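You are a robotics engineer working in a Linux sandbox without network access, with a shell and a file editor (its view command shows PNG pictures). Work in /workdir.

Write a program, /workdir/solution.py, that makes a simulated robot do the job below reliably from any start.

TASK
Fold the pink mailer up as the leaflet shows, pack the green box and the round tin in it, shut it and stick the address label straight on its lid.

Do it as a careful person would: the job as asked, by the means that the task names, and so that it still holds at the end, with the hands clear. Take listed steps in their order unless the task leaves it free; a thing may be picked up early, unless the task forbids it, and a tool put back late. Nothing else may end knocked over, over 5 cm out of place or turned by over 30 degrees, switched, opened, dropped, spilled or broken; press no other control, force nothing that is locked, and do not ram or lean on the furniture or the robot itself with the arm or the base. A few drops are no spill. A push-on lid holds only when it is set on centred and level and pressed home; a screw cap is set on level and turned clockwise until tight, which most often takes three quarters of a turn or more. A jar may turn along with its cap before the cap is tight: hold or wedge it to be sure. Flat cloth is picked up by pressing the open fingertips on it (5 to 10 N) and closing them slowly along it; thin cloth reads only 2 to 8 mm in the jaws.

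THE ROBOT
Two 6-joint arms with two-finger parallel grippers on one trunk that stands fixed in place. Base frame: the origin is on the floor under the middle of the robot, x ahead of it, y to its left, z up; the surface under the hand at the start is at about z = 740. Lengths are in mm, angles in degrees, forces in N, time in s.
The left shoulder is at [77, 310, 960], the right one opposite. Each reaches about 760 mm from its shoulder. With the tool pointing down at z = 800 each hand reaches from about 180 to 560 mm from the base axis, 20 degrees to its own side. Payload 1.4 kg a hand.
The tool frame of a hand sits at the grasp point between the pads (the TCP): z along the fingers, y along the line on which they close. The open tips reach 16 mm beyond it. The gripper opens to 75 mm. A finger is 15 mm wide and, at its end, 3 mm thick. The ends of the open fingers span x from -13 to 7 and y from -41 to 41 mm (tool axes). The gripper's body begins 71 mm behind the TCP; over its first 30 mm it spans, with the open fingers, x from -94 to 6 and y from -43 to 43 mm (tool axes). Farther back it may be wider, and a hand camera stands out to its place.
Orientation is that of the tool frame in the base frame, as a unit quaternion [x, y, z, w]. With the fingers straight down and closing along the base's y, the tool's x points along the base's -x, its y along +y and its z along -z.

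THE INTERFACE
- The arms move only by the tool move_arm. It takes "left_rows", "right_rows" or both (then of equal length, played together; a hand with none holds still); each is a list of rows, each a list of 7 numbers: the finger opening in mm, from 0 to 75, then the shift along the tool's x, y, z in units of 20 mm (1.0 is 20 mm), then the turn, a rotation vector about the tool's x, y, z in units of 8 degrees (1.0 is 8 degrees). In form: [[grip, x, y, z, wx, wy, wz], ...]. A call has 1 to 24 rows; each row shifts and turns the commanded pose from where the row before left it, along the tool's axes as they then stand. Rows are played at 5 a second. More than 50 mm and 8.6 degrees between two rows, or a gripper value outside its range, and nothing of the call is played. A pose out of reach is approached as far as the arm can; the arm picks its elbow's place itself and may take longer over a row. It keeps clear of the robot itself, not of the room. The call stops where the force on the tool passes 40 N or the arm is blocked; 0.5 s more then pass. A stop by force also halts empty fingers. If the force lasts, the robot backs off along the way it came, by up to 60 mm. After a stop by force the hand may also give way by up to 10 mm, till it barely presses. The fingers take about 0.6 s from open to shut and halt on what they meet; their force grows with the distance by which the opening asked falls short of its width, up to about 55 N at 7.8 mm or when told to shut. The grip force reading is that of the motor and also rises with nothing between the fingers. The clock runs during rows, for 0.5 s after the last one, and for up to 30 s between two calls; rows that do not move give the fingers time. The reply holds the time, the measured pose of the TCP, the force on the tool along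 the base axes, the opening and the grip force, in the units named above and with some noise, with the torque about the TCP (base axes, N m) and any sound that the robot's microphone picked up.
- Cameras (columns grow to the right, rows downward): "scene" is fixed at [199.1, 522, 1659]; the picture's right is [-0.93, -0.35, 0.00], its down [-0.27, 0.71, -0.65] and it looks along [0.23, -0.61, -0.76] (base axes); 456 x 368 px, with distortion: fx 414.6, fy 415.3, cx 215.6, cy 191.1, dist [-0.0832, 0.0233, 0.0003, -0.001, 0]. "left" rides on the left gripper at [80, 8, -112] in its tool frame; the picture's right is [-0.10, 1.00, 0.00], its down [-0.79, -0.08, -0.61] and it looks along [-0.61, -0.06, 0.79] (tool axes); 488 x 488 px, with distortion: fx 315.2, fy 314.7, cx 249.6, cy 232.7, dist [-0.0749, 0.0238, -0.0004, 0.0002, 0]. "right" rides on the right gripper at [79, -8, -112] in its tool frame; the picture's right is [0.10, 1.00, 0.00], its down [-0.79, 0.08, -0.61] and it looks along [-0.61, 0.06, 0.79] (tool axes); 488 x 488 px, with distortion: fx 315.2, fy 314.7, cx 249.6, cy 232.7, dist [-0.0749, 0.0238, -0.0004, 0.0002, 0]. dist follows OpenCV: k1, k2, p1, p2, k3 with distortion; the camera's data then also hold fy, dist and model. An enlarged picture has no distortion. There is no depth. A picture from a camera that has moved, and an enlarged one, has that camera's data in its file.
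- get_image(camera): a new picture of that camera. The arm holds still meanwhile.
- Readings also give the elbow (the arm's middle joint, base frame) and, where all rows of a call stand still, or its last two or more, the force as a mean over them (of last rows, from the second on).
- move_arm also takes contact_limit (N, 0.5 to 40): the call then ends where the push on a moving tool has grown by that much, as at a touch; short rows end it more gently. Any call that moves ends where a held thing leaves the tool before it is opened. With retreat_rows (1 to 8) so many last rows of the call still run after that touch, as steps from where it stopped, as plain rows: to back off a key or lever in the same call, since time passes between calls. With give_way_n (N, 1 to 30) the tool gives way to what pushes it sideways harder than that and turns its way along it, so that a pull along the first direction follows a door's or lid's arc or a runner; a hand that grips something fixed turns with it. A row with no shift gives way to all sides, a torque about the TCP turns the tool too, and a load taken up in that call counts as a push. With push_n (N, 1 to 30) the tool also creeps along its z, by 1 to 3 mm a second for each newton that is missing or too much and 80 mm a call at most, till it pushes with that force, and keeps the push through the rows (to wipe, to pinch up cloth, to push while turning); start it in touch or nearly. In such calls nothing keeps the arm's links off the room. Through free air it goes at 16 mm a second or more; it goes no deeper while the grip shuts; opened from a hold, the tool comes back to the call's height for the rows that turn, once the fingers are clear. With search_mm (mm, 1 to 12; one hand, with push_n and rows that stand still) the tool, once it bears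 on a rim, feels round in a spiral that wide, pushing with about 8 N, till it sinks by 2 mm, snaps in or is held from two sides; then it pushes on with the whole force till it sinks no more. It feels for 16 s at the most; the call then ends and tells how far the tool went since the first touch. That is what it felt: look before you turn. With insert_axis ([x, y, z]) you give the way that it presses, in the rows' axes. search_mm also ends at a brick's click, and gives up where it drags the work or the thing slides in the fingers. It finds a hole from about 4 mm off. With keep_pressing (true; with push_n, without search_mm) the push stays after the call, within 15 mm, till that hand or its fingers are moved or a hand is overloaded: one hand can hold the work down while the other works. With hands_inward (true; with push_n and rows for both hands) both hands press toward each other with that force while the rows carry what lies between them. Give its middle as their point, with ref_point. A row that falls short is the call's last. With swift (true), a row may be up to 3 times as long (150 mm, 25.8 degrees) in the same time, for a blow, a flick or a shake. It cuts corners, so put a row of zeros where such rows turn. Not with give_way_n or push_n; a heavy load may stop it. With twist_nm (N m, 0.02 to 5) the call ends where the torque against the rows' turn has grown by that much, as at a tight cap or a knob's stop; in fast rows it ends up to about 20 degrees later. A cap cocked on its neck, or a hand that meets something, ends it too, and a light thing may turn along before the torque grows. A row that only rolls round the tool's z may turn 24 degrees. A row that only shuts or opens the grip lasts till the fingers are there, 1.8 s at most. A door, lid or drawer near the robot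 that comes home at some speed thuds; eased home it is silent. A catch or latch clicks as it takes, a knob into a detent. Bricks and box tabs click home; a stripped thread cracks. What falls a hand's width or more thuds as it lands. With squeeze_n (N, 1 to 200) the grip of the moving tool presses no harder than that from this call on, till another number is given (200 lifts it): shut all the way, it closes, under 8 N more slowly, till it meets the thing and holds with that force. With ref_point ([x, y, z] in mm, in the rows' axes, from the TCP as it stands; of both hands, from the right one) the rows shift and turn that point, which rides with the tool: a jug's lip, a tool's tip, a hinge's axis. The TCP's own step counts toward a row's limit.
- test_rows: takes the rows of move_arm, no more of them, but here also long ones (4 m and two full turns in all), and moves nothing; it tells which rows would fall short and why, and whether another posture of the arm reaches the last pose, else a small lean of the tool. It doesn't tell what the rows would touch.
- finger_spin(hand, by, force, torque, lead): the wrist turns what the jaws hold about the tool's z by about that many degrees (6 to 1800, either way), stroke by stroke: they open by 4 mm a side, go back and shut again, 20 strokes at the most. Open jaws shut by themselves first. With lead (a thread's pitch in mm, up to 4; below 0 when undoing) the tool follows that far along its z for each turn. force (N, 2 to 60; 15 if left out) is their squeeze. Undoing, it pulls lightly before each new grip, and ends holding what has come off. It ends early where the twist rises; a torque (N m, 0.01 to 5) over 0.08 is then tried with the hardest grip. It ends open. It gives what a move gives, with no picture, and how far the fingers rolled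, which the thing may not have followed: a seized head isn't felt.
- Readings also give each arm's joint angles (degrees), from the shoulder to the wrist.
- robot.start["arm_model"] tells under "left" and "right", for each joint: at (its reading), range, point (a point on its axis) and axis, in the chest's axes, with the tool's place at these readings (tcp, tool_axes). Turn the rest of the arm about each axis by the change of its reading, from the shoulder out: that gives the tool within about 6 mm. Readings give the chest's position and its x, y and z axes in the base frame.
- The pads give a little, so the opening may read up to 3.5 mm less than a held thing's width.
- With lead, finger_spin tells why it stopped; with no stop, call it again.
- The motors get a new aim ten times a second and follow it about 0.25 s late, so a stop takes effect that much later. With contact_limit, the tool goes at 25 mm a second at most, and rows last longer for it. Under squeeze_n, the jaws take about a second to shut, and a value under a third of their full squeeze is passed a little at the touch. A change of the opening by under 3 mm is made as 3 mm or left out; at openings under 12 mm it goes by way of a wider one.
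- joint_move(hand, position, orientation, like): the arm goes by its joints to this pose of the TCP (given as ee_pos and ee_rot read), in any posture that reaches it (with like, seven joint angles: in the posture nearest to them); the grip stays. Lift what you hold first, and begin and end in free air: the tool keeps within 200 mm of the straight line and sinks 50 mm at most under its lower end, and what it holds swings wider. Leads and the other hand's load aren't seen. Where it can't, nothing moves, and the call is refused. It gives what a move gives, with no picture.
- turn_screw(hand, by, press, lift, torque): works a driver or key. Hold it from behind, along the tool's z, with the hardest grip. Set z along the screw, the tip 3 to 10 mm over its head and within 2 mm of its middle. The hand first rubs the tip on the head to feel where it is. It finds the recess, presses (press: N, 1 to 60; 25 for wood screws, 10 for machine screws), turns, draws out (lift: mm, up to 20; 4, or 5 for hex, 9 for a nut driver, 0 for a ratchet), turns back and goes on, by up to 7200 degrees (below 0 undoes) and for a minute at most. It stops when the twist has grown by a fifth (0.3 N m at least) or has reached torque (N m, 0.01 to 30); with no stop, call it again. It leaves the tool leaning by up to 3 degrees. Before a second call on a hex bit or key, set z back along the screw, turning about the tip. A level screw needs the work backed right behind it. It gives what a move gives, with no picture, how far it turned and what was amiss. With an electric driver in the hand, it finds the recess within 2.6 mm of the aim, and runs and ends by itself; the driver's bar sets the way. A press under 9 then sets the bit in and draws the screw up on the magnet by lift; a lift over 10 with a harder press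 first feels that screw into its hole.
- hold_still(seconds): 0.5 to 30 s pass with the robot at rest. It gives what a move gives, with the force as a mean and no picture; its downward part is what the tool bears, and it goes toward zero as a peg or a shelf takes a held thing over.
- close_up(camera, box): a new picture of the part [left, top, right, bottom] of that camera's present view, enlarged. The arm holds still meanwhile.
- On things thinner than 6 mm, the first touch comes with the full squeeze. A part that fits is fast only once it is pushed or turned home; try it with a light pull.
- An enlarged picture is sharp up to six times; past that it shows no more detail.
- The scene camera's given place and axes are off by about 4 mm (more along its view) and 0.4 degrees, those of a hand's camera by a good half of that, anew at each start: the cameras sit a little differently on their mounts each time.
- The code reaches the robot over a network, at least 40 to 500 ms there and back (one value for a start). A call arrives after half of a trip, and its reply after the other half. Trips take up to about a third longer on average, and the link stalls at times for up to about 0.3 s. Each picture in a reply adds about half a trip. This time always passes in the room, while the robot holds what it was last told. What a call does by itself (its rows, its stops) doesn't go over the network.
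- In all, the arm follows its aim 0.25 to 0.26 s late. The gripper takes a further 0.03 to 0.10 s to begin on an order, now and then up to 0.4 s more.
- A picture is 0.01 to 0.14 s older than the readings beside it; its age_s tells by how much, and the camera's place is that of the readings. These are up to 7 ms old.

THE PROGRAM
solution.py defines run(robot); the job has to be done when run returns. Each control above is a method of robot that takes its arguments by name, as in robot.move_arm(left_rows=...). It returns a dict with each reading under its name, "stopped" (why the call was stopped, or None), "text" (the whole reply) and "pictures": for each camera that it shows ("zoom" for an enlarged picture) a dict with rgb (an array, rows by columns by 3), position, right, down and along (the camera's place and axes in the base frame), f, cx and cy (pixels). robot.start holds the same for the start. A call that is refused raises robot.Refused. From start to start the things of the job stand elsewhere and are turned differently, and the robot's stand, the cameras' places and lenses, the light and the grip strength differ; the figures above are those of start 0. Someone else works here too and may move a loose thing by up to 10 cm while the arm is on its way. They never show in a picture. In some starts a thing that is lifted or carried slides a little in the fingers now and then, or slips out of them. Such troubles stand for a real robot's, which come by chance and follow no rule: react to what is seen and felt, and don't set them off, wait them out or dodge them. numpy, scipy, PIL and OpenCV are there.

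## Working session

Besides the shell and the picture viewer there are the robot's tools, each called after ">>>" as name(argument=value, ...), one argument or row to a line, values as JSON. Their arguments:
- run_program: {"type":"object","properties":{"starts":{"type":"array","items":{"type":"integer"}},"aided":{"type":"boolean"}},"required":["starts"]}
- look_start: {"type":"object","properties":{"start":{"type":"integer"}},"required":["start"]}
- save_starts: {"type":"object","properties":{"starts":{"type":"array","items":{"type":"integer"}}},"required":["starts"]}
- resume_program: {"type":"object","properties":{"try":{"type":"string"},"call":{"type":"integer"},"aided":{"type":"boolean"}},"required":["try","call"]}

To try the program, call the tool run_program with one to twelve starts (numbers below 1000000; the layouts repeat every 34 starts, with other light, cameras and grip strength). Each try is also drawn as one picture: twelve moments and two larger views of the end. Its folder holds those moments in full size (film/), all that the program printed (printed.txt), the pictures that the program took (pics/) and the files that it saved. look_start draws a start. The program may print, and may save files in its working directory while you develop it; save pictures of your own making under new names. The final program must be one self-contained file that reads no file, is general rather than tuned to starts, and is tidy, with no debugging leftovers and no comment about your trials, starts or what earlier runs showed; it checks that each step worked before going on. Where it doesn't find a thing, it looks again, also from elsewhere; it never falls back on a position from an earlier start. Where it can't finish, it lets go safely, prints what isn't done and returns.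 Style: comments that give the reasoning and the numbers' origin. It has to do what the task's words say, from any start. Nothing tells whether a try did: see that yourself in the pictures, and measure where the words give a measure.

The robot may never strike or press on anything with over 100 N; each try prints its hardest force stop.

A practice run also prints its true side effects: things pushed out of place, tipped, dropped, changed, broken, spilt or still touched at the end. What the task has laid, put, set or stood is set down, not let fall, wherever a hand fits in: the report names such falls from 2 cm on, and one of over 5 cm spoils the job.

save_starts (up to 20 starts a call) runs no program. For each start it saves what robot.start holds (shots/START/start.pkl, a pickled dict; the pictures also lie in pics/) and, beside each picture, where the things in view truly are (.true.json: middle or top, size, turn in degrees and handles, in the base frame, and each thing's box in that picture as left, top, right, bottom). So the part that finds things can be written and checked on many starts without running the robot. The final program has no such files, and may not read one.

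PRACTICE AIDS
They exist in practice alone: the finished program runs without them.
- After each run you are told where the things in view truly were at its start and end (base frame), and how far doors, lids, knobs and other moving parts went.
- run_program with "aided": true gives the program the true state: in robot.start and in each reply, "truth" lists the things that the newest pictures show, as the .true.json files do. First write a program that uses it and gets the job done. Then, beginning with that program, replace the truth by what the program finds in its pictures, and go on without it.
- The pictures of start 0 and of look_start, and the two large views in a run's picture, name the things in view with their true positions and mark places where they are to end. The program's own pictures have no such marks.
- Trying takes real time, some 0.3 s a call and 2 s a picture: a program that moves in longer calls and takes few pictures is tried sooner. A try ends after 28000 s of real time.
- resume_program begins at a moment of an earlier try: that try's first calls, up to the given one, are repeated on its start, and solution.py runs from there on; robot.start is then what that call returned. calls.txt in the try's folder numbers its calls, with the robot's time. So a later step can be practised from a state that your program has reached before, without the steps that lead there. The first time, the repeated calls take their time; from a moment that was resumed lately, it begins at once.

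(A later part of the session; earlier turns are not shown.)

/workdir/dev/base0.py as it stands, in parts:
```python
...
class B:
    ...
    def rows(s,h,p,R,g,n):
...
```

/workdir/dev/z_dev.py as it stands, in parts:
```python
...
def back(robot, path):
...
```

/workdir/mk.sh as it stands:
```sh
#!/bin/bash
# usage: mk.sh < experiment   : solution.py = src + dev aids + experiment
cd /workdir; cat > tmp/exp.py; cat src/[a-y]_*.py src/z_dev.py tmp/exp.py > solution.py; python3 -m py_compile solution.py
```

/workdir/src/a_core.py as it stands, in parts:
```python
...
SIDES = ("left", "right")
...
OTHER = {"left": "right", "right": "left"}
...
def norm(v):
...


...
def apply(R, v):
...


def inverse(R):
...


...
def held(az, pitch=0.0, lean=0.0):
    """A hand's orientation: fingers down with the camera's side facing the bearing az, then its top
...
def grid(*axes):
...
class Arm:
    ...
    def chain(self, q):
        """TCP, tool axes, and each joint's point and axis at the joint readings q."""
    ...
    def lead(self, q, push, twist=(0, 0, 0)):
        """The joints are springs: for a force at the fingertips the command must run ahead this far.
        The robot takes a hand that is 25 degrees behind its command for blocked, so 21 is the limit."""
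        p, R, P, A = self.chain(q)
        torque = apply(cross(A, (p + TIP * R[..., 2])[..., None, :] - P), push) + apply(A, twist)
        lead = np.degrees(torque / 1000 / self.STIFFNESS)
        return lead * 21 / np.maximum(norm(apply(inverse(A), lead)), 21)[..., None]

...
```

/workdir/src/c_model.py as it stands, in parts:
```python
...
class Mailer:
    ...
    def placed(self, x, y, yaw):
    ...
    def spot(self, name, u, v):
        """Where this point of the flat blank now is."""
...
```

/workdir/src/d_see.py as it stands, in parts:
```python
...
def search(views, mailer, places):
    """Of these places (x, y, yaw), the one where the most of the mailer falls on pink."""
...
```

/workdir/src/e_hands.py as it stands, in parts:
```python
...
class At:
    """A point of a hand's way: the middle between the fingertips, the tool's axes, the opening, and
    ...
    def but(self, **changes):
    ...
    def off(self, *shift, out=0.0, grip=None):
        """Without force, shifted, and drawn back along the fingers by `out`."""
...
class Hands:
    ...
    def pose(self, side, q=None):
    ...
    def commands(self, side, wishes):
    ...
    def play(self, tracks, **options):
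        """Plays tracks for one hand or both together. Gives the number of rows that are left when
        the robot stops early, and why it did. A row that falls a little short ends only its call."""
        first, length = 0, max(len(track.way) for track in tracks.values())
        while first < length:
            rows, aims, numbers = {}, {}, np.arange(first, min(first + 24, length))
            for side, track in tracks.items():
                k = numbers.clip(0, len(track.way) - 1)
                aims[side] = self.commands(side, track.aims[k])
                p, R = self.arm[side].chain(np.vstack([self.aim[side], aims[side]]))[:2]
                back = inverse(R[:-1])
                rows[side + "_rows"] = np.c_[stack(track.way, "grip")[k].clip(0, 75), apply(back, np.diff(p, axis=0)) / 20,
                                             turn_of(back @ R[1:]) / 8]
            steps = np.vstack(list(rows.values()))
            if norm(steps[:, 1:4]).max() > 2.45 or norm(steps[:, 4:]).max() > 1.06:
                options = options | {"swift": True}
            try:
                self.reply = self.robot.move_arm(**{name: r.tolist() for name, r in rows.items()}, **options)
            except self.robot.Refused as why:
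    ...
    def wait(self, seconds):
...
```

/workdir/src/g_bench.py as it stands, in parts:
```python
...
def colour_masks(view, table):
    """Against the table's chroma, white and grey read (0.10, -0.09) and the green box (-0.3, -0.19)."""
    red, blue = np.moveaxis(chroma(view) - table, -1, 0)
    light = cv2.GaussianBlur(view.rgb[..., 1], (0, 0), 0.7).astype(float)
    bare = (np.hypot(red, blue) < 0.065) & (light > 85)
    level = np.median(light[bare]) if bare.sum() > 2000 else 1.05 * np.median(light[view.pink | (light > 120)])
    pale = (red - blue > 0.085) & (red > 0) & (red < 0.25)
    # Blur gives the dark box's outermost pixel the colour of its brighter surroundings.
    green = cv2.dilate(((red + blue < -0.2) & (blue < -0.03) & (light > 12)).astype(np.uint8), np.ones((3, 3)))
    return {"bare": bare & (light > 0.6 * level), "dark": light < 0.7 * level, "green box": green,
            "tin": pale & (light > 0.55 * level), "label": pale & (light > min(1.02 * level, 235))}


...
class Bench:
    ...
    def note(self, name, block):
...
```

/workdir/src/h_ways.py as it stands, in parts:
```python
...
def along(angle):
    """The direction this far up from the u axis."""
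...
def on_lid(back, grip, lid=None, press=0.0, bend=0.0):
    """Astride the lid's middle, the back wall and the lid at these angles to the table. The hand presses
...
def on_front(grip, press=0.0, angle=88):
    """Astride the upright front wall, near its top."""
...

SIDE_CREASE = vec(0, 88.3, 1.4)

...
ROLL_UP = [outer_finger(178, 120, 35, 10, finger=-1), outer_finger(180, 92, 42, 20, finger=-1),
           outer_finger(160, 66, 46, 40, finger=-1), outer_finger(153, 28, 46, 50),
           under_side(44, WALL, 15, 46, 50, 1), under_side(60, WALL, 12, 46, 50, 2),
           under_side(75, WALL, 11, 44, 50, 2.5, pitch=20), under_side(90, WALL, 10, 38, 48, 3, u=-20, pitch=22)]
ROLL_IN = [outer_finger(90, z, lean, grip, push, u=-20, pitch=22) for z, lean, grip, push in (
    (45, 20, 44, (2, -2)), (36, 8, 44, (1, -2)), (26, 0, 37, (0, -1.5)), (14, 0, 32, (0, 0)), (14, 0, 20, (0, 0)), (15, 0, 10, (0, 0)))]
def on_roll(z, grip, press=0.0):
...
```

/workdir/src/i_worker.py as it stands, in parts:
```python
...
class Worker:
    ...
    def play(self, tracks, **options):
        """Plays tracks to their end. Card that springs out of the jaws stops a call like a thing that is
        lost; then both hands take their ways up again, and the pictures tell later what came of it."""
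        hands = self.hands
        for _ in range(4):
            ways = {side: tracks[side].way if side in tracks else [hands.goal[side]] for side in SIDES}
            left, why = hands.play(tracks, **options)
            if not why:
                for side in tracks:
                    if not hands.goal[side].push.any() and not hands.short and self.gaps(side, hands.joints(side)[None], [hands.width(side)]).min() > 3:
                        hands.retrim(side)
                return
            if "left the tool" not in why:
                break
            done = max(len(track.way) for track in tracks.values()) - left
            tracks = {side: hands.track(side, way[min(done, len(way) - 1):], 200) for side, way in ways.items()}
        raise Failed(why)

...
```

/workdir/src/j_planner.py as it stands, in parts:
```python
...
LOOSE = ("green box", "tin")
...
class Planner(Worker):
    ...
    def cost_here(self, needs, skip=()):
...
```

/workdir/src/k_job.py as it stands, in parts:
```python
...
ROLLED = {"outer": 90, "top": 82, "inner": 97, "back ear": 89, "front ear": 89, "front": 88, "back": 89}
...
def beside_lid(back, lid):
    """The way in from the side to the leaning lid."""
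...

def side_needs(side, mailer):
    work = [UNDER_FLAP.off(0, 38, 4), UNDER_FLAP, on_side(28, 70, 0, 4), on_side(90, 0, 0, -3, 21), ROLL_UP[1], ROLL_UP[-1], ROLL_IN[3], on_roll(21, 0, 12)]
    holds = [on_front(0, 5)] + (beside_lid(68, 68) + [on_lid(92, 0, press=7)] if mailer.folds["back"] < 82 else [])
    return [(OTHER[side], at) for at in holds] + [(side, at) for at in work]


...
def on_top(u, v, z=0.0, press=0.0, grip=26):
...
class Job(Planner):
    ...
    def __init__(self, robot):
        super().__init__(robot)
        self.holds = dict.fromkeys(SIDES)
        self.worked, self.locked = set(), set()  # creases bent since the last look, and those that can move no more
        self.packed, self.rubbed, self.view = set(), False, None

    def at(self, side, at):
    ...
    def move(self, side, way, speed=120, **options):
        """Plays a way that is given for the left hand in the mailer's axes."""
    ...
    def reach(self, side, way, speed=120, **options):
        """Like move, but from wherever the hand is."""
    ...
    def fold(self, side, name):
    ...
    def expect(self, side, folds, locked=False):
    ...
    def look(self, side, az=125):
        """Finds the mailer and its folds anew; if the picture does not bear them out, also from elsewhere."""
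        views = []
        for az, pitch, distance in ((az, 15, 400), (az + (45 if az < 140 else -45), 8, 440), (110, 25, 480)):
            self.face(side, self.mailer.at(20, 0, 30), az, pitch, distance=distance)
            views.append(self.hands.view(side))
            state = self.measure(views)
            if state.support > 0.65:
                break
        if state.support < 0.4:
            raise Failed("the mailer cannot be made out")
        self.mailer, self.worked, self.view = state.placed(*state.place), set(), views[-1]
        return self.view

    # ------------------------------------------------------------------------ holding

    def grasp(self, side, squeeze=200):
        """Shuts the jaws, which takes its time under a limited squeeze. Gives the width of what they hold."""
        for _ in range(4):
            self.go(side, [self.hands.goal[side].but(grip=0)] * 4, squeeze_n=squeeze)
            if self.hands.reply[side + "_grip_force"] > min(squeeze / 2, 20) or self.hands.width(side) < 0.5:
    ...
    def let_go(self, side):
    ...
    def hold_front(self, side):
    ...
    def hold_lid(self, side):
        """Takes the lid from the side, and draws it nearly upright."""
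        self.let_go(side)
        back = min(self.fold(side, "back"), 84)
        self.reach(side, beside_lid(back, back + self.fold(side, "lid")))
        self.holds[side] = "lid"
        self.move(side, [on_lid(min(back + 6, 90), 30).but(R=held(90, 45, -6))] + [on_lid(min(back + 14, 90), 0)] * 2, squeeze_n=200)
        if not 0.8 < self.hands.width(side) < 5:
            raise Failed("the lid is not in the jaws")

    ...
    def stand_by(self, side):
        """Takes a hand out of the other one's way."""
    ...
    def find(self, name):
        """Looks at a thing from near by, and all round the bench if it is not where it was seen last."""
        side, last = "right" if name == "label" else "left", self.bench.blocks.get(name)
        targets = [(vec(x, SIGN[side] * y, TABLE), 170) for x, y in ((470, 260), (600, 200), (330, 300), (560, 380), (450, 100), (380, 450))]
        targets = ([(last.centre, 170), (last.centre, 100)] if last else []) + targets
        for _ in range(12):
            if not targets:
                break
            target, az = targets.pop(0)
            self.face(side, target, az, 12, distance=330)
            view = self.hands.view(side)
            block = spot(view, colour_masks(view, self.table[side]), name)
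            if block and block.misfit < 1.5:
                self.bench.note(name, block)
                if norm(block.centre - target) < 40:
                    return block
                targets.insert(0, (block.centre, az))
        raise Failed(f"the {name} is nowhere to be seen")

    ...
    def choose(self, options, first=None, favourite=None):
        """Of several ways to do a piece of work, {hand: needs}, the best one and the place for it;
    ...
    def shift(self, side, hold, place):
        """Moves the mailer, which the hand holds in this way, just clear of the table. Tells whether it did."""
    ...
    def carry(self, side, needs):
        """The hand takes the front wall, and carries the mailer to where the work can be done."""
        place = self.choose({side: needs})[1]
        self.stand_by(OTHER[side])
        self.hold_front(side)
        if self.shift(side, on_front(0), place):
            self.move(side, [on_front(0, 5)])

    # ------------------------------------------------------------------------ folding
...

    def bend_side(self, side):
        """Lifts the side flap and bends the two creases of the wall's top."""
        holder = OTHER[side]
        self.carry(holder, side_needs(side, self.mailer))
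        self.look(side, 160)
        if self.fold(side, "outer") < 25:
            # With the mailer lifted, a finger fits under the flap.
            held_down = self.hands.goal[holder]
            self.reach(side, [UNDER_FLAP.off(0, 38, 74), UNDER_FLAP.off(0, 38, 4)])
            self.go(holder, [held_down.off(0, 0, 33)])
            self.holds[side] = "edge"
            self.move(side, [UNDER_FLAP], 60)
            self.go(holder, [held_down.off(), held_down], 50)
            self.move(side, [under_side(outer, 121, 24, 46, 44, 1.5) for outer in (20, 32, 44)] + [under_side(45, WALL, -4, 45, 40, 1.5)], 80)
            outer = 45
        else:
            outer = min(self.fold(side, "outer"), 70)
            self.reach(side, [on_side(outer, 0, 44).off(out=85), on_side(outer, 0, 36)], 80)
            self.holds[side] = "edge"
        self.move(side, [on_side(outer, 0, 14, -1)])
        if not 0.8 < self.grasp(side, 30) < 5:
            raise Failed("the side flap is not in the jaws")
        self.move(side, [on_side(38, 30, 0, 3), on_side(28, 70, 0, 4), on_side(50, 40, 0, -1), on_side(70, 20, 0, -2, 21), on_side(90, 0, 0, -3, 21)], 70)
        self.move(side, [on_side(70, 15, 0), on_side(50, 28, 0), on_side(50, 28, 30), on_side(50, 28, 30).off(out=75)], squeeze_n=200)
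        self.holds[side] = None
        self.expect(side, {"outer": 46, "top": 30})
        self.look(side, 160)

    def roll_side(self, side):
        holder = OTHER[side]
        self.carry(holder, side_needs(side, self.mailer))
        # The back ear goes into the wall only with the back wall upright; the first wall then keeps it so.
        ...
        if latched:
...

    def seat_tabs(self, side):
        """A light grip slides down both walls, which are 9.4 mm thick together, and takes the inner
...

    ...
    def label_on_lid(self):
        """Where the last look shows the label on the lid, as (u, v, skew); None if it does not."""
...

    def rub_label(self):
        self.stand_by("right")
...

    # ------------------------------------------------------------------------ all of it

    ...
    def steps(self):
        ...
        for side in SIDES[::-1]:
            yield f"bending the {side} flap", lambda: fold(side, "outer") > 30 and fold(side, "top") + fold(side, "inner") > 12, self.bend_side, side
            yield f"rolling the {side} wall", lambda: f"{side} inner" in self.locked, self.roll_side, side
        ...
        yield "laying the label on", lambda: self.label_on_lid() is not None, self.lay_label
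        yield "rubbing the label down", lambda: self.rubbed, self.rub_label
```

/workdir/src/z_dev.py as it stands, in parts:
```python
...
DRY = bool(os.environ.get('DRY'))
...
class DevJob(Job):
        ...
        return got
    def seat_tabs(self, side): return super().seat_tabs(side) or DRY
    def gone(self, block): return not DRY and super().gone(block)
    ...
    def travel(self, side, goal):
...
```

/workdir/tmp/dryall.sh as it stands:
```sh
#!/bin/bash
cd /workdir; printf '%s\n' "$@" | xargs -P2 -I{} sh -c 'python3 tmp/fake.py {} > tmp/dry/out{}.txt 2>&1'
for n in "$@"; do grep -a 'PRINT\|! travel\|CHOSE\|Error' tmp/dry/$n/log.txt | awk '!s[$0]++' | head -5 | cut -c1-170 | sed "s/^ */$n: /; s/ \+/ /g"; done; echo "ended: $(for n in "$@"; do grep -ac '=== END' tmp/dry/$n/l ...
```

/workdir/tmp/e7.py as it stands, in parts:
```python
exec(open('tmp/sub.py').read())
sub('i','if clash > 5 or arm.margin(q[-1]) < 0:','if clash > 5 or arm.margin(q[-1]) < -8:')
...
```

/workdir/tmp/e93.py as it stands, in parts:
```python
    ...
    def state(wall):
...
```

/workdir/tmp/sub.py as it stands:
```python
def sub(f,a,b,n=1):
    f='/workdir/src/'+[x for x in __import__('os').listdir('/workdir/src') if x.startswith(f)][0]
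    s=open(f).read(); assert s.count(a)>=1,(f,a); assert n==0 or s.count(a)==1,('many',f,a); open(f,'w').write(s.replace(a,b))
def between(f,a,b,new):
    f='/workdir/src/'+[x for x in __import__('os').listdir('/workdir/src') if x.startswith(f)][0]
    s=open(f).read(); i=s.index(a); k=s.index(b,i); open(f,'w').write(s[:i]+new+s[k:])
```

```bash
cd /workdir; grep -n "def refold" -A32 src/d_see.py | grep -n "arange\|linspace\|range" ; python3 - <<'E'
exec(open('tmp/sub.py').read())
# 1 shorts
sub('e','''            stop, short = re.search(r"stopped in row (\\d+).*", text), re.search(r"out of reach.*?row (\\d+).*short by ([\\d.]+).*", text)
            played = min(int((stop or short)[1]), len(numbers)) if stop or short else len(numbers)
            first += played
            for side, track in tracks.items():
                k = min(first, len(track.way)) - 1
                self.aim[side], self.wish[side], self.goal[side] = aims[side][played - 1], track.aims[k], track.way[k]
''','''            stop, short = re.search(r"stopped in row (\\d+).*", text), re.search(r"out of reach.*?row (\\d+).*short by ([\\d.]+).*", text)
            played = min(int((stop or short)[1]), len(numbers)) if stop or short else len(numbers)
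            first += played
            for side, track in tracks.items():
                k, (before, last) = min(first, len(track.way)) - 1, aims[side][played - 1:played + 1]
                self.aim[side], self.wish[side], self.goal[side] = last, track.aims[k], track.way[k]
                if f"{side} hand out of reach" in text and short:  # the command stays where the arm could get to
                    step = 20 * norm(rows[side + "_rows"][played - 1, 1:4])
                    self.aim[side] = last + (before - last) * min(float(short[2]) / max(step, 1), 1)
                    self.adrift.add(side)
''')
sub('e','''                aims[side] = self.commands(side, track.aims[k])
                p, R = self.arm[side].chain(np.vstack([self.aim[side], aims[side]]))[:2]
''','''                aims[side] = np.vstack([self.aim[side], self.commands(side, track.aims[k])])
                p, R = self.arm[side].chain(aims[side])[:2]
''')
# 2 lead
sub('a','for blocked, so 21 is the limit.','for blocked, so 20 is the limit.')
sub('a','lead * 21 / np.maximum(norm(apply(inverse(A), lead)), 21)','lead * 20 / np.maximum(norm(apply(inverse(A), lead)), 20)')
sub('i','''        """Plays tracks to their end. Card that springs out of the jaws stops a call like a thing that is
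        lost; then both hands take their ways up again, and the pictures tell later what came of it."""''',
'''        """Plays tracks to their end. Card that springs out of the jaws stops a call like a thing that is
        lost; then both hands take their ways up again, and the pictures tell later what came of it.
        A hand that is stopped as blocked while it presses on purpose goes on more gently."""''')
sub('i','''            if "left the tool" not in why:
                break
            done''','''            if "blocked" in why and any(norm(track.way[-1].push) > 12 for track in tracks.values()):
                ways |= {side: [at.but(push=0.75 * at.push, twist=0.75 * at.twist) for at in ways[side]] for side in tracks}
            elif "left the tool" not in why:
                break
            done''')
# 4 tin
sub('g','''    pale = (red - blue > 0.085) & (red > 0) & (red < 0.25)
''','''    pale = (red - blue > 0.085) & (red > 0)
    # The mailer tints the tin's lid, but never as far as its mirror image in the tin's side, at (0.3, -0.03).
    tin = pale & (red < 0.33) & (blue < -red / 3) & (light > 0.6 * level)
''')
sub('g','''"tin": pale & (light > 0.55 * level), "label": pale & (light > min(1.02 * level, 235))}''','''"tin": tin, "label": pale & (red < 0.25) & (light > min(1.02 * level, 235))}''')
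sub('k','''            if block and block.misfit < 1.5:
''','''            if block and (block.misfit < 1.5 or last and norm(block.centre - last.centre) < 130):
''')
sub('k','''        self.mailer, self.worked, self.view = state.placed(*state.place), set(), views[-1]
        return self.view
''','''        self.mailer, self.worked, self.view = state.placed(*state.place), set(), views[-1]
        # Someone may have moved a loose thing, or the mailer may have pushed it.
        masks = colour_masks(self.view, self.table[side])
        for name in set(LOOSE) & set(self.bench.blocks):
            block = spot(self.view, masks, name)
            if block and block.misfit < 1.5 and 15 < norm(block.centre - self.bench.blocks[name].centre) < 130:
                self.bench.note(name, block)
        return self.view
''')
# 5 carry
sub('k','''        place = self.choose({side: needs})[1]
        self.stand_by(OTHER[side])
        self.hold_front(side)
        if self.shift(side, on_front(0), place):
            self.move(side, [on_front(0, 5)])
''','''        other, taking = OTHER[side], [on_front(30).off(out=75), on_front(0)]
        cost = {hand: self.cost_here([(hand, at) for at in taking], LOOSE) for hand in SIDES}
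        # If the mailer lies badly for this hand, the other one brings it.
        helped = self.holds[side] != "front" and cost[side] > cost[other] + 150
        place = self.choose({side: needs + [(other, on_front(0))] * helped})[1]
        for hand in [other] * helped + [side]:
            self.stand_by(OTHER[hand])
            self.hold_front(hand)
            if self.shift(hand, on_front(0), place):
                self.move(hand, [on_front(0, 5)])
''')
# 3 roll
sub('k','''        """Takes the lid from the side, and draws it nearly upright."""''','''        """Takes the lid from the side, and draws it to 80 degrees."""''')
sub('k','''[on_lid(min(back + 6, 90), 30).but(R=held(90, 45, -6))] + [on_lid(min(back + 14, 90), 0)] * 2''','''[on_lid(back / 2 + 40, 30).but(R=held(90, 45, -8))] + [on_lid(80, 0)] * 2''')
sub('k','''    holds = [on_front(0, 5)] + (beside_lid(68, 68) + [on_lid(92, 0, press=7)] if mailer.folds["back"] < 82 else [])
    return [(OTHER[side], at) for at in holds] + [(side, at) for at in work]
''','''    holds = beside_lid(68, 68) + [on_lid(back, 0, press=7) for back in (80, 92)]
    holds, work = (holds, work) if first else ([], work + [before_wing(-28), before_wing(50)])
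    return [(OTHER[side], at) for at in holds + [on_front(0, 5)]] + [(side, at) for at in work]
''')
sub('k','def side_needs(side, mailer):','def side_needs(side, first):')
sub('h','''SIDE_CREASE = vec''','''def before_wing(back, force=0.0):
    """The shut fingers come from above before the upright lid's wing, and push it this far back."""
    return At((50 + back, 116, 108), held(90, 25), 0, (force, 0, 0))


SIDE_CREASE = vec''')
sub('k','''    def bend_side(self, side):
        """Lifts the side flap and bends the two creases of the wall's top."""
        holder = OTHER[side]
        self.carry(holder, side_needs(side, self.mailer))
        self.look(side, 160)
''','''    def clear_wing(self, side):
        """Once the back wall is held upright, the rising side flap would catch on the wing's edge.
        Pushing the wing back leaves it and the lid a centimetre farther off."""
        self.reach(side, [before_wing(-28).off(out=80), before_wing(-28), before_wing(0), before_wing(50, 2.5)], 80)
        self.hands.wait(3)
        self.move(side, [before_wing(-5), before_wing(-10).off(out=80)], 80)
        self.expect(side, {"lid": -5, "wing": -10})

    def bend_side(self, side):
        """Lifts the side flap and bends the two creases of the wall's top."""
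        holder = OTHER[side]
        self.carry(holder, side_needs(side, not self.locked))
        if self.locked:
            self.clear_wing(side)
        self.look(side, 160)
''')
between('k','    def roll_side(self, side):','    def seat_tabs','''    def astray(self, side):
        return norm(self.hands.pose(side)[0] - self.hands.goal[side].tip) > 13

    def roll_side(self, side):
        holder, first = OTHER[side], not self.locked
        self.carry(holder, side_needs(side, first))
        if first:
            self.let_go(holder)
            self.look(holder)
            self.hold_lid(holder)
            self.move(holder, [on_lid(80, 0, press=7)], 50)
            self.expect(side, {"back": 78, "lid": 2})
        elif self.fold(side, "lid") + self.fold(side, "wing") > -4:
            self.clear_wing(side)
        self.look(side, 160)
        self.reach(side, ROLL_UP, 80)
        self.holds[side], self.hands.heard = "wall", ""
        # A hand that stays well off its way has caught on something, and going on would only crumple the wall.
        latched, leaving = False, [at.off() for at in ROLL_UP[-2::-1]]
        if not self.astray(side):
            # The back ear goes into the wall only with the back wall upright; the first wall then keeps it so.
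            if first:
                self.move(holder, [on_lid(92, 0, press=7)], 50)
            self.move(side, ROLL_IN[:4], 50)
            leaving = [ROLL_IN[1], ROLL_IN[0].off(0, 0, 50)]
        if not self.astray(side):
            self.move(side, ROLL_IN[4:] + [on_roll(16, 0)] * 2, squeeze_n=50)
            latched, leaving = self.seat_tabs(side), [on_roll(21, 26), on_roll(90, 26).off(-6, 0, 0)]
        self.move(side, leaving, squeeze_n=200)
        self.holds[side] = None
        if latched:
            self.expect(side, ROLLED, locked=True)
        else:
            self.expect(side, {"outer": 50, "top": 50, "inner": 35, "wing": self.fold(side, "wing")})
        self.let_go(holder)
        self.look(side, 160)

''')
sub('k','lambda: fold(side, "outer") > 30 and','lambda: fold(side, "outer") > 24 and')
# 6 press the label
between('k','    def rub_label(self):','    # ------------------------------------------------------------------------ all of it','''    def press_label(self):
        """Dabs the label down all over with both fingertips; rubbing would drag the light box along."""
        self.stand_by("right")
        u, v, _ = self.label_on_lid()
        self.travel("left", self.at("left", on_top(u, v, 40, grip=40)))
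        dabs = grid([0, 20, -20], [0, 8, 16, -8, -16])
        self.move("left", [on_top(u + du, v + dv, z, press, 40) for dv, du in dabs for z, press in ((7, 0), (0, 0), (0, 4), (0, 4), (0, 0), (7, 0))], 80)
        self.move("left", [on_top(u, v, 70)])
        self.look("left", 100)
        self.pressed = self.label_on_lid() is not None

''')
sub('k','"rubbing the label down", lambda: self.rubbed, self.rub_label','"pressing the label down", lambda: self.pressed, self.press_label')
sub('k','self.packed, self.rubbed, self.view','self.packed, self.pressed, self.view')
E
sed -n '/^def refold/,/^def recognise/p' src/d_see.py; sed -n 312,328p src/k_job.py
```

```text
21:183-            attempt(name, [{name: angle} for angle in range(first, last + 1, step)])
23:185-                attempt(name, [{"back": mailer.folds["back"] + d, "lid": mailer.folds["lid"] - d} for d in range(-30, 31, 6)])
def refold(views, mailer, confirmed, gains):
    """Tries each crease whose panel was not found where expected at all angles it may have. A change
    must be worth so many edge points as `gains` tells, so a panel that does not show is left as it is."""
    def agreement(state):
        return sum(view.agreement(state) for view in views)

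    def attempt(name, changes):
        nonlocal mailer, best
        score, state = max(((agreement(state), state) for state in map(mailer.folded, changes)), key=lambda pair: pair[0])
        if score > best + gains[name]:
            mailer, best = state, score

    best = agreement(mailer)
    for side in SIDES:
        names = [f"{side} {name}" for name in ("outer", "top", "inner")]
        if names[2] in gains and names[2] not in confirmed:
            attempt(names[0], [dict(zip(names, state)) for state in SIDE_STATES])
    for name in gains:
        if name.replace("top", "inner") not in confirmed or name == "back" and "lid" not in confirmed:
            first, last, step = RANGES[name.split()[-1]]
            attempt(name, [{name: angle} for angle in range(first, last + 1, step)])
            if name == "back":  # the wall alone, the lid keeping its direction
                attempt(name, [{"back": mailer.folds["back"] + d, "lid": mailer.folds["lid"] - d} for d in range(-30, 31, 6)])
    return mailer


def recognise(views, expected, tilt, gains):

    # ------------------------------------------------------------------------ folding

    def pinch_up(self, side):
        """The bite holds only if the outer fingertip stands right on the table, so the hand's tilt is varied."""
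        for tilt in (1.2, 0, 2.5, -1, 4):
            down, leaning = pinch(20, tilt)
            self.reach(side, [down.off(0, 0, 45), down.off(0, 0, 28)], squeeze_n=200)
            self.move(side, [down.off(0, 0, 14)], 40)
            self.holds[side] = "edge"
            self.move(side, [down.off(0, 0, 2), down], 40)
            self.move(side, [down.but(grip=grip) for grip in (68, 62, 62)])
            self.move(side, leaning, 40)
            self.peek()
            if self.hands.reply[side + "_grip_force"] > 2:
                return
            self.let_go(side)
```

```bash
cd /workdir; grep -n "^RANGES\|^SIDE_STATES" -A2 src/d_see.py; sed -i 's/Dev.n = Dev.moved = d.get(.moved., Dev.n - 1); j.mailer = j.mailer.folded({})/&; vars(j).setdefault("pressed", False)/' src/z_dev.py; python3 - <<'E'
exec(open('tmp/sub.py').read())
sub('z',"    def seat_tabs(self, side)","    def astray(self, side): return not DRY and super().astray(side)\n    def seat_tabs(self, side)")
E
echo "def run(robot): dev_run(robot, tries=3)" | ./mk.sh; time tmp/dryall.sh 2 9 10 15 27 33 31 19 2>&1 | tail -30
```

```text
158:RANGES = {"back": (0, 110, 6), "lid": (-18, 100, 6), "tuck": (-10, 125, 10), "front": (0, 110, 7), "ear": (-50, 115, 10),
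159-          "wing": (-10, 115, 10), "outer": (0, 90, 8), "top": (0, 90, 12), "inner": (0, 100, 12)}
160:SIDE_STATES = ((0, 0, 0), (20, 0, 0), (44, 24, 0), (44, 50, 0), (48, 52, 63), (68, 54, 70), (84, 56, 76))
161-
162-
2: TypeError: can't multiply sequence by non-int of type 'numpy.bool'
2: PRINT ^^^^^^^^^^^^^^^^^^^^^^^^^^^^^^^^^^
9: CHOSE 0 right [404. 12. -35.] cost 30 rim 10
9: TypeError: can't multiply sequence by non-int of type 'numpy.bool'
9: PRINT ^^^^^^^^^^^^^^^^^^^^^^^^^^^^^^^^^^
10: TypeError: can't multiply sequence by non-int of type 'numpy.bool'
10: PRINT ^^^^^^^^^^^^^^^^^^^^^^^^^^^^^^^^^^
15: CHOSE 0 left [386. 108.5 37. ] cost 114 0r:field14 3l:J4,body1 rim 8
15: TypeError: can't multiply sequence by non-int of type 'numpy.bool'
15: PRINT ^^^^^^^^^^^^^^^^^^^^^^^^^^^^^^^^^^
27: CHOSE 0 left [422. 100.5 12.6] cost 76 3l:J2 rim 10
27: TypeError: can't multiply sequence by non-int of type 'numpy.bool'
27: PRINT ^^^^^^^^^^^^^^^^^^^^^^^^^^^^^^^^^^
33: TypeError: can't multiply sequence by non-int of type 'numpy.bool'
33: PRINT ^^^^^^^^^^^^^^^^^^^^^^^^^^^^^^^^^^
31: TypeError: can't multiply sequence by non-int of type 'numpy.bool'
31: PRINT ^^^^^^^^^^^^^^^^^^^^^^^^^^^^^^^^^^
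19: CHOSE 0 right [366. 45.5 0. ] cost 52 6r:body3 rim 7
19: TypeError: can't multiply sequence by non-int of type 'numpy.bool'
19: PRINT ^^^^^^^^^^^^^^^^^^^^^^^^^^^^^^^^^^
ended: 0 of 8
real	0m41.277s
user	1m3.034s
sys	0m1.193s
```

```bash
cd /workdir; python3 - <<'E'
exec(open('tmp/sub.py').read())
sub('k','''        helped = self.holds[side] != "front" and cost[side] > cost[other] + 150
        place = self.choose({side: needs + [(other, on_front(0))] * helped})[1]
        for hand in [other] * helped + [side]:
''','''        helpers = [other] if self.holds[side] != "front" and cost[side] > cost[other] + 150 else []
        place = self.choose({side: needs + [(hand, on_front(0)) for hand in helpers]})[1]
        for hand in helpers + [side]:
''')
sub('d','"wing": (-10, 115, 10)','"wing": (-20, 115, 10)')
E
echo "def run(robot): dev_run(robot, tries=3)" | ./mk.sh; time tmp/dryall.sh 2 9 10 15 27 33 31 19 2>&1 | tail -30
```

```text
2: CHOSE 10 right [368. 53.5 -7. ] cost 80 4r:field13 7r:J7 13r:body1 rim 57
9: CHOSE 0 right [404. 12. -35.] cost 30 rim 10
15: CHOSE 0 left [386. 108.5 37. ] cost 114 0r:field14 3l:J4,body1 rim 8
15: CHOSE 10 right [374. 49.5 -9. ] cost 96 0l:J6 4r:field10 6r:labe14,feed15 7r:J7 13r:body5 rim 41
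27: CHOSE 0 left [422. 100.5 12.6] cost 76 3l:J2 rim 10
27: CHOSE 10 right [388. 25.5 -9. ] cost 23 6r:labe14,feed14 rim 36
33: CHOSE 3 left [324. 100.5 -1. ] cost 20 rim 9
33: CHOSE 10 right [372. 49.5 -7. ] cost 65 4r:field13 7r:J7 13r:body3 rim 41
31: CHOSE 4 left [368. 41.5 -7. ] cost 36 rim 5
19: CHOSE 0 right [366. 45.5 0. ] cost 52 6r:body3 rim 7
ended: 8 of 8
real	1m41.198s
user	2m58.847s
sys	0m1.091s
```

>>> run_program(
  starts=[308,315,316,321,325,333,336,339,311,306,310,312],
  aided=true,
)

```text
start 308: the program ran to its end; ended at 724 s after 459 calls; force stops 0; side effects: none; picture: runs/106_start308/film.png
truly, at the start (base frame, mm): pink mailer middle [346.0, 55.0, 741.0], turned -87.0 degrees; green box middle [425.0, 331.0, 749.0], turned 131.0 degrees; pink mailer inside top [350.0, 55.0, 743.0], turned -87.0 degrees; round tin middle [609.0, 404.0, 748.0], turned -163.0 degrees; address label middle [477.0, -170.0, 815.0], turned -73.0 degrees; pink mailer right front ear middle [270.0, -57.0, 741.0], turned to -0.0 degrees (shut 90.0, open 0.0); pink mailer right outer wall middle [352.0, -62.0, 741.0], turned to -0.0 degrees (shut 90.0, open 0.0); pink mailer front wall middle [264.0, 51.0, 741.0], turned to 0.0 degrees (shut 90.0, open 0.0); pink mailer right wall top middle [353.0, -95.0, 741.0], turned to 0.0 degrees (shut 90.0, open 0.0); pink mailer right inner wall middle [355.0, -126.0, 741.0], turned to 0.0 degrees (shut 90.0, open 0.0); pink mailer left inner wall middle [338.0, 236.0, 741.0], turned to 0.0 degrees (shut 90.0, open 0.0); pink mailer left wall top middle [339.0, 205.0, 741.0], turned to 0.0 degrees (shut 90.0, open 0.0); pink mailer right back ear middle [433.0, -50.0, 741.0], turned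 to 0.0 degrees (shut 90.0, open 0.0); pink mailer left outer wall middle [341.0, 172.0, 741.0], turned to -0.0 degrees (shut 90.0, open 0.0); pink mailer back wall middle [429.0, 59.0, 741.0], turned to -0.0 degrees (shut 90.0, open 0.0); pink mailer left back ear middle [423.0, 167.0, 741.0], turned to 0.0 degrees (shut 90.0, open 0.0)
truly, at the end (base frame, mm): address label middle [335.0, 68.0, 799.0], turned -108.0 degrees; pink mailer left wall top middle [361.0, 145.0, 800.0], turned to 81.2 degrees (shut 90.0, open 0.0); pink mailer right wall top middle [310.0, -18.0, 800.0], turned to 79.3 degrees (shut 90.0, open 0.0); pink mailer left lid wing middle [359.0, 137.0, 776.0], turned to 89.0 degrees (shut 90.0, open 0.0); pink mailer left outer wall middle [362.0, 148.0, 771.0], turned to 89.6 degrees (shut 90.0, open 0.0); pink mailer left inner wall middle [360.0, 141.0, 772.0], turned to 98.0 degrees (shut 90.0, open 0.0); pink mailer right outer wall middle [309.0, -21.0, 771.0], turned to 89.6 degrees (shut 90.0, open 0.0); pink mailer right inner wall middle [311.0, -14.0, 772.0], turned to 99.8 degrees (shut 90.0, open 0.0); pink mailer lid middle [336.0, 63.0, 797.0], turned to 91.5 degrees (shut 90.0, open 0.0); pink mailer front wall middle [283.0, 80.0, 770.0], turned to 89.4 degrees (shut 90.0, open 0.0); pink mailer tuck flap middle [286.0, 79.0, 769.0], turned to 88.0 degrees (shut 90.0, open 0.0); pink mailer back wall middle [386.0, 47.0, 771.0], turned to 91.0 degrees (shut 90.0, open 0.0); label feeder middle [518.0, -157.0, 777.0], turned -73.0 degrees; earth block middle [480.0, 508.0, 760.0], turned -90.0 degrees; yellow bead middle [404.0, -560.0, 749.0], turned 90.0 degrees; blue lead middle [365.0, 578.0, 743.0]
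truly, parts that move: pink mailer right front ear turns from 90 (shut) to 0 (open) degrees: -0 at the start, -10.8 to 155.3 on the way, 89.5 at the end; pink mailer right outer wall turns from 90 (shut) to 0 (open) degrees: -0 at the start, -0 to 93.2 on the way, 89.6 at the end; pink mailer front wall turns from 90 (shut) to 0 (open) degrees: 0 at the start, 0 to 140 on the way, 89.4 at the end; pink mailer right wall top turns from 90 (shut) to 0 (open) degrees: 0 at the start, -0.6 to 84.8 on the way, 79.3 at the end; pink mailer right inner wall turns from 90 (shut) to 0 (open) degrees: 0 at the start, -2.1 to 111.2 on the way, 99.8 at the end; pink mailer left inner wall turns from 90 (shut) to 0 (open) degrees: 0 at the start, -2.6 to 110.1 on the way, 98 at the end; pink mailer left wall top turns from 90 (shut) to 0 (open) degrees: 0 at the start, -0.4 to 98.8 on the way, 81.2 at the end; pink mailer right back ear turns from 90 (shut) to 0 (open) degrees: 0 at the start, -1.5 to 164.2 on the way, 89.5 at the end

start 315: the program ran to its end; ended at 430 s after 265 calls; force stops 1, the hardest at 40 N; side effects: none; picture: runs/106_start315/film.png
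truly, at the start (base frame, mm): pink mailer middle [269.0, 58.0, 741.0], turned -79.0 degrees; green box middle [513.0, 304.0, 749.0], turned -47.0 degrees; pink mailer inside top [273.0, 58.0, 743.0], turned -79.0 degrees; round tin middle [415.0, 272.0, 748.0], turned 115.0 degrees; address label middle [431.0, -188.0, 815.0], turned -107.0 degrees; pink mailer right outer wall middle [292.0, -58.0, 741.0], turned to -0.0 degrees (shut 90.0, open 0.0); pink mailer right front ear middle [210.0, -65.0, 741.0], turned to -0.0 degrees (shut 90.0, open 0.0); pink mailer right wall top middle [298.0, -89.0, 741.0], turned to 0.0 degrees (shut 90.0, open 0.0); pink mailer front wall middle [188.0, 42.0, 741.0], turned to 0.0 degrees (shut 90.0, open 0.0); pink mailer right back ear middle [370.0, -33.0, 741.0], turned to 0.0 degrees (shut 90.0, open 0.0); pink mailer right inner wall middle [304.0, -120.0, 741.0], turned to 0.0 degrees (shut 90.0, open 0.0); pink mailer back wall middle [350.0, 74.0, 741.0], turned to -0.0 degrees (shut 90.0, open 0.0); pink mailer left outer wall middle [246.0, 173.0, 741.0], turned to -0.0 degrees (shut 90.0, open 0.0); pink mailer left wall top middle [240.0, 205.0, 741.0], turned to 0.0 degrees (shut 90.0, open 0.0); pink mailer left back ear middle [328.0, 180.0, 741.0], turned to 0.0 degrees (shut 90.0, open 0.0); pink mailer right lid wing middle [450.0, -7.0, 741.0], turned to 0.0 degrees (shut 90.0, open 0.0)
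truly, at the end (base frame, mm): pink mailer middle [340.0, 62.0, 792.0], turned -53.0 degrees; green box middle [513.0, 304.0, 749.0], turned -47.0 degrees; pink mailer inside top [342.0, 64.0, 789.0], turned -53.0 degrees; round tin middle [500.0, 212.0, 748.0], turned 117.0 degrees; address label middle [431.0, -188.0, 815.0], turned -107.0 degrees; pink mailer right front ear middle [405.0, 3.0, 836.0], turned to 87.2 degrees (shut 90.0, open 0.0); pink mailer right wall top middle [451.0, -11.0, 809.0], turned to 31.6 degrees (shut 90.0, open 0.0); pink mailer right outer wall middle [421.0, -11.0, 800.0], turned to 51.7 degrees (shut 90.0, open 0.0); pink mailer right inner wall middle [449.0, 19.0, 814.0], turned to 69.8 degrees (shut 90.0, open 0.0); pink mailer front wall middle [345.0, 66.0, 857.0], turned to 80.3 degrees (shut 90.0, open 0.0); pink mailer right back ear middle [427.0, 19.0, 767.0], turned to 86.3 degrees (shut 90.0, open 0.0); label feeder middle [472.0, -201.0, 777.0], turned -107.0 degrees; pink mailer right lid wing middle [501.0, 60.0, 757.0], turned to 15.1 degrees (shut 90.0, open 0.0); earth block middle [380.0, 458.0, 760.0], turned -90.0 degrees; pink mailer back wall middle [378.0, 90.0, 744.0], turned to 75.2 degrees (shut 90.0, open 0.0); pink mailer left front ear middle [301.0, 143.0, 837.0], turned to 81.5 degrees (shut 90.0, open 0.0)
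truly, parts that move: pink mailer right outer wall turns from 90 (shut) to 0 (open) degrees: -0 at the start, -0.4 to 92.5 on the way, 51.7 at the end; pink mailer right front ear turns from 90 (shut) to 0 (open) degrees: -0 at the start, -15 to 154.7 on the way, 87.2 at the end; pink mailer right wall top turns from 90 (shut) to 0 (open) degrees: 0 at the start, -3.5 to 58.8 on the way, 31.6 at the end; pink mailer front wall turns from 90 (shut) to 0 (open) degrees: 0 at the start, 0 to 142 on the way, 80.3 at the end; pink mailer right back ear turns from 90 (shut) to 0 (open) degrees: 0 at the start, -7.3 to 147.2 on the way, 86.3 at the end; pink mailer right inner wall turns from 90 (shut) to 0 (open) degrees: 0 at the start, -0.2 to 135.1 on the way, 69.8 at the end; pink mailer back wall turns from 90 (shut) to 0 (open) degrees: -0 at the start, -0 to 87 on the way, 75.2 at the end; pink mailer left outer wall turns from 90 (shut) to 0 (open) degrees: -0 at the start, -3.5 to 10.1 on the way, 1.1 at the end
rolling the right wall: stopped in row 2 (right hand): the force on the tool passed its limit at 40 N (the readings are from after the stop); the commanded pose is now the measured one
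FAILED the mailer cannot be made out

start 316: the program ran to its end; ended at 740 s after 442 calls; force stops 0; side effects: none; picture: runs/106_start316/film.png
truly, at the start (base frame, mm): pink mailer middle [318.0, -14.0, 741.0], turned -61.0 degrees; green box middle [331.0, 224.0, 749.0], turned 104.0 degrees; pink mailer inside top [322.0, -12.0, 743.0], turned -61.0 degrees; round tin middle [469.0, 269.0, 748.0], turned 65.0 degrees; address label middle [389.0, -299.0, 815.0], turned -103.0 degrees; pink mailer right front ear middle [299.0, -149.0, 741.0], turned to -0.0 degrees (shut 90.0, open 0.0); pink mailer left back ear middle [338.0, 120.0, 741.0], turned to 0.0 degrees (shut 90.0, open 0.0); pink mailer right outer wall middle [375.0, -118.0, 741.0], turned to -0.0 degrees (shut 90.0, open 0.0); pink mailer left outer wall middle [262.0, 89.0, 741.0], turned to -0.0 degrees (shut 90.0, open 0.0); pink mailer left wall top middle [247.0, 117.0, 741.0], turned to 0.0 degrees (shut 90.0, open 0.0); pink mailer right wall top middle [390.0, -146.0, 741.0], turned to 0.0 degrees (shut 90.0, open 0.0); pink mailer front wall middle [246.0, -54.0, 741.0], turned to 0.0 degrees (shut 90.0, open 0.0); pink mailer left inner wall middle [231.0, 145.0, 741.0], turned to 0.0 degrees (shut 90.0, open 0.0); pink mailer right inner wall middle [405.0, -174.0, 741.0], turned to 0.0 degrees (shut 90.0, open 0.0); pink mailer left lid wing middle [416.0, 151.0, 741.0], turned to 0.0 degrees (shut 90.0, open 0.0); pink mailer back wall middle [391.0, 25.0, 741.0], turned to -0.0 degrees (shut 90.0, open 0.0)
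truly, at the end (base frame, mm): address label middle [364.0, -24.0, 799.0], turned -100.0 degrees; pink mailer left wall top middle [383.0, 58.0, 800.0], turned to 83.0 degrees (shut 90.0, open 0.0); label feeder middle [431.0, -309.0, 777.0], turned -103.0 degrees; pink mailer right wall top middle [352.0, -110.0, 800.0], turned to 81.9 degrees (shut 90.0, open 0.0); pink mailer left lid wing middle [382.0, 50.0, 776.0], turned to 90.3 degrees (shut 90.0, open 0.0); pink mailer left outer wall middle [384.0, 61.0, 771.0], turned to 89.6 degrees (shut 90.0, open 0.0); pink mailer left inner wall middle [382.0, 54.0, 772.0], turned to 96.2 degrees (shut 90.0, open 0.0); pink mailer right outer wall middle [352.0, -113.0, 771.0], turned to 89.6 degrees (shut 90.0, open 0.0); pink mailer right inner wall middle [353.0, -106.0, 772.0], turned to 97.3 degrees (shut 90.0, open 0.0); pink mailer lid middle [368.0, -26.0, 797.0], turned to 91.5 degrees (shut 90.0, open 0.0); pink mailer front wall middle [314.0, -16.0, 770.0], turned to 89.4 degrees (shut 90.0, open 0.0); pink mailer tuck flap middle [317.0, -17.0, 769.0], turned to 88.1 degrees (shut 90.0, open 0.0); pink mailer back wall middle [420.0, -36.0, 771.0], turned to 91.1 degrees (shut 90.0, open 0.0); earth block middle [430.0, 358.0, 760.0], turned -90.0 degrees; blue lead middle [315.0, 428.0, 743.0]; green lead middle [235.0, 428.0, 743.0]
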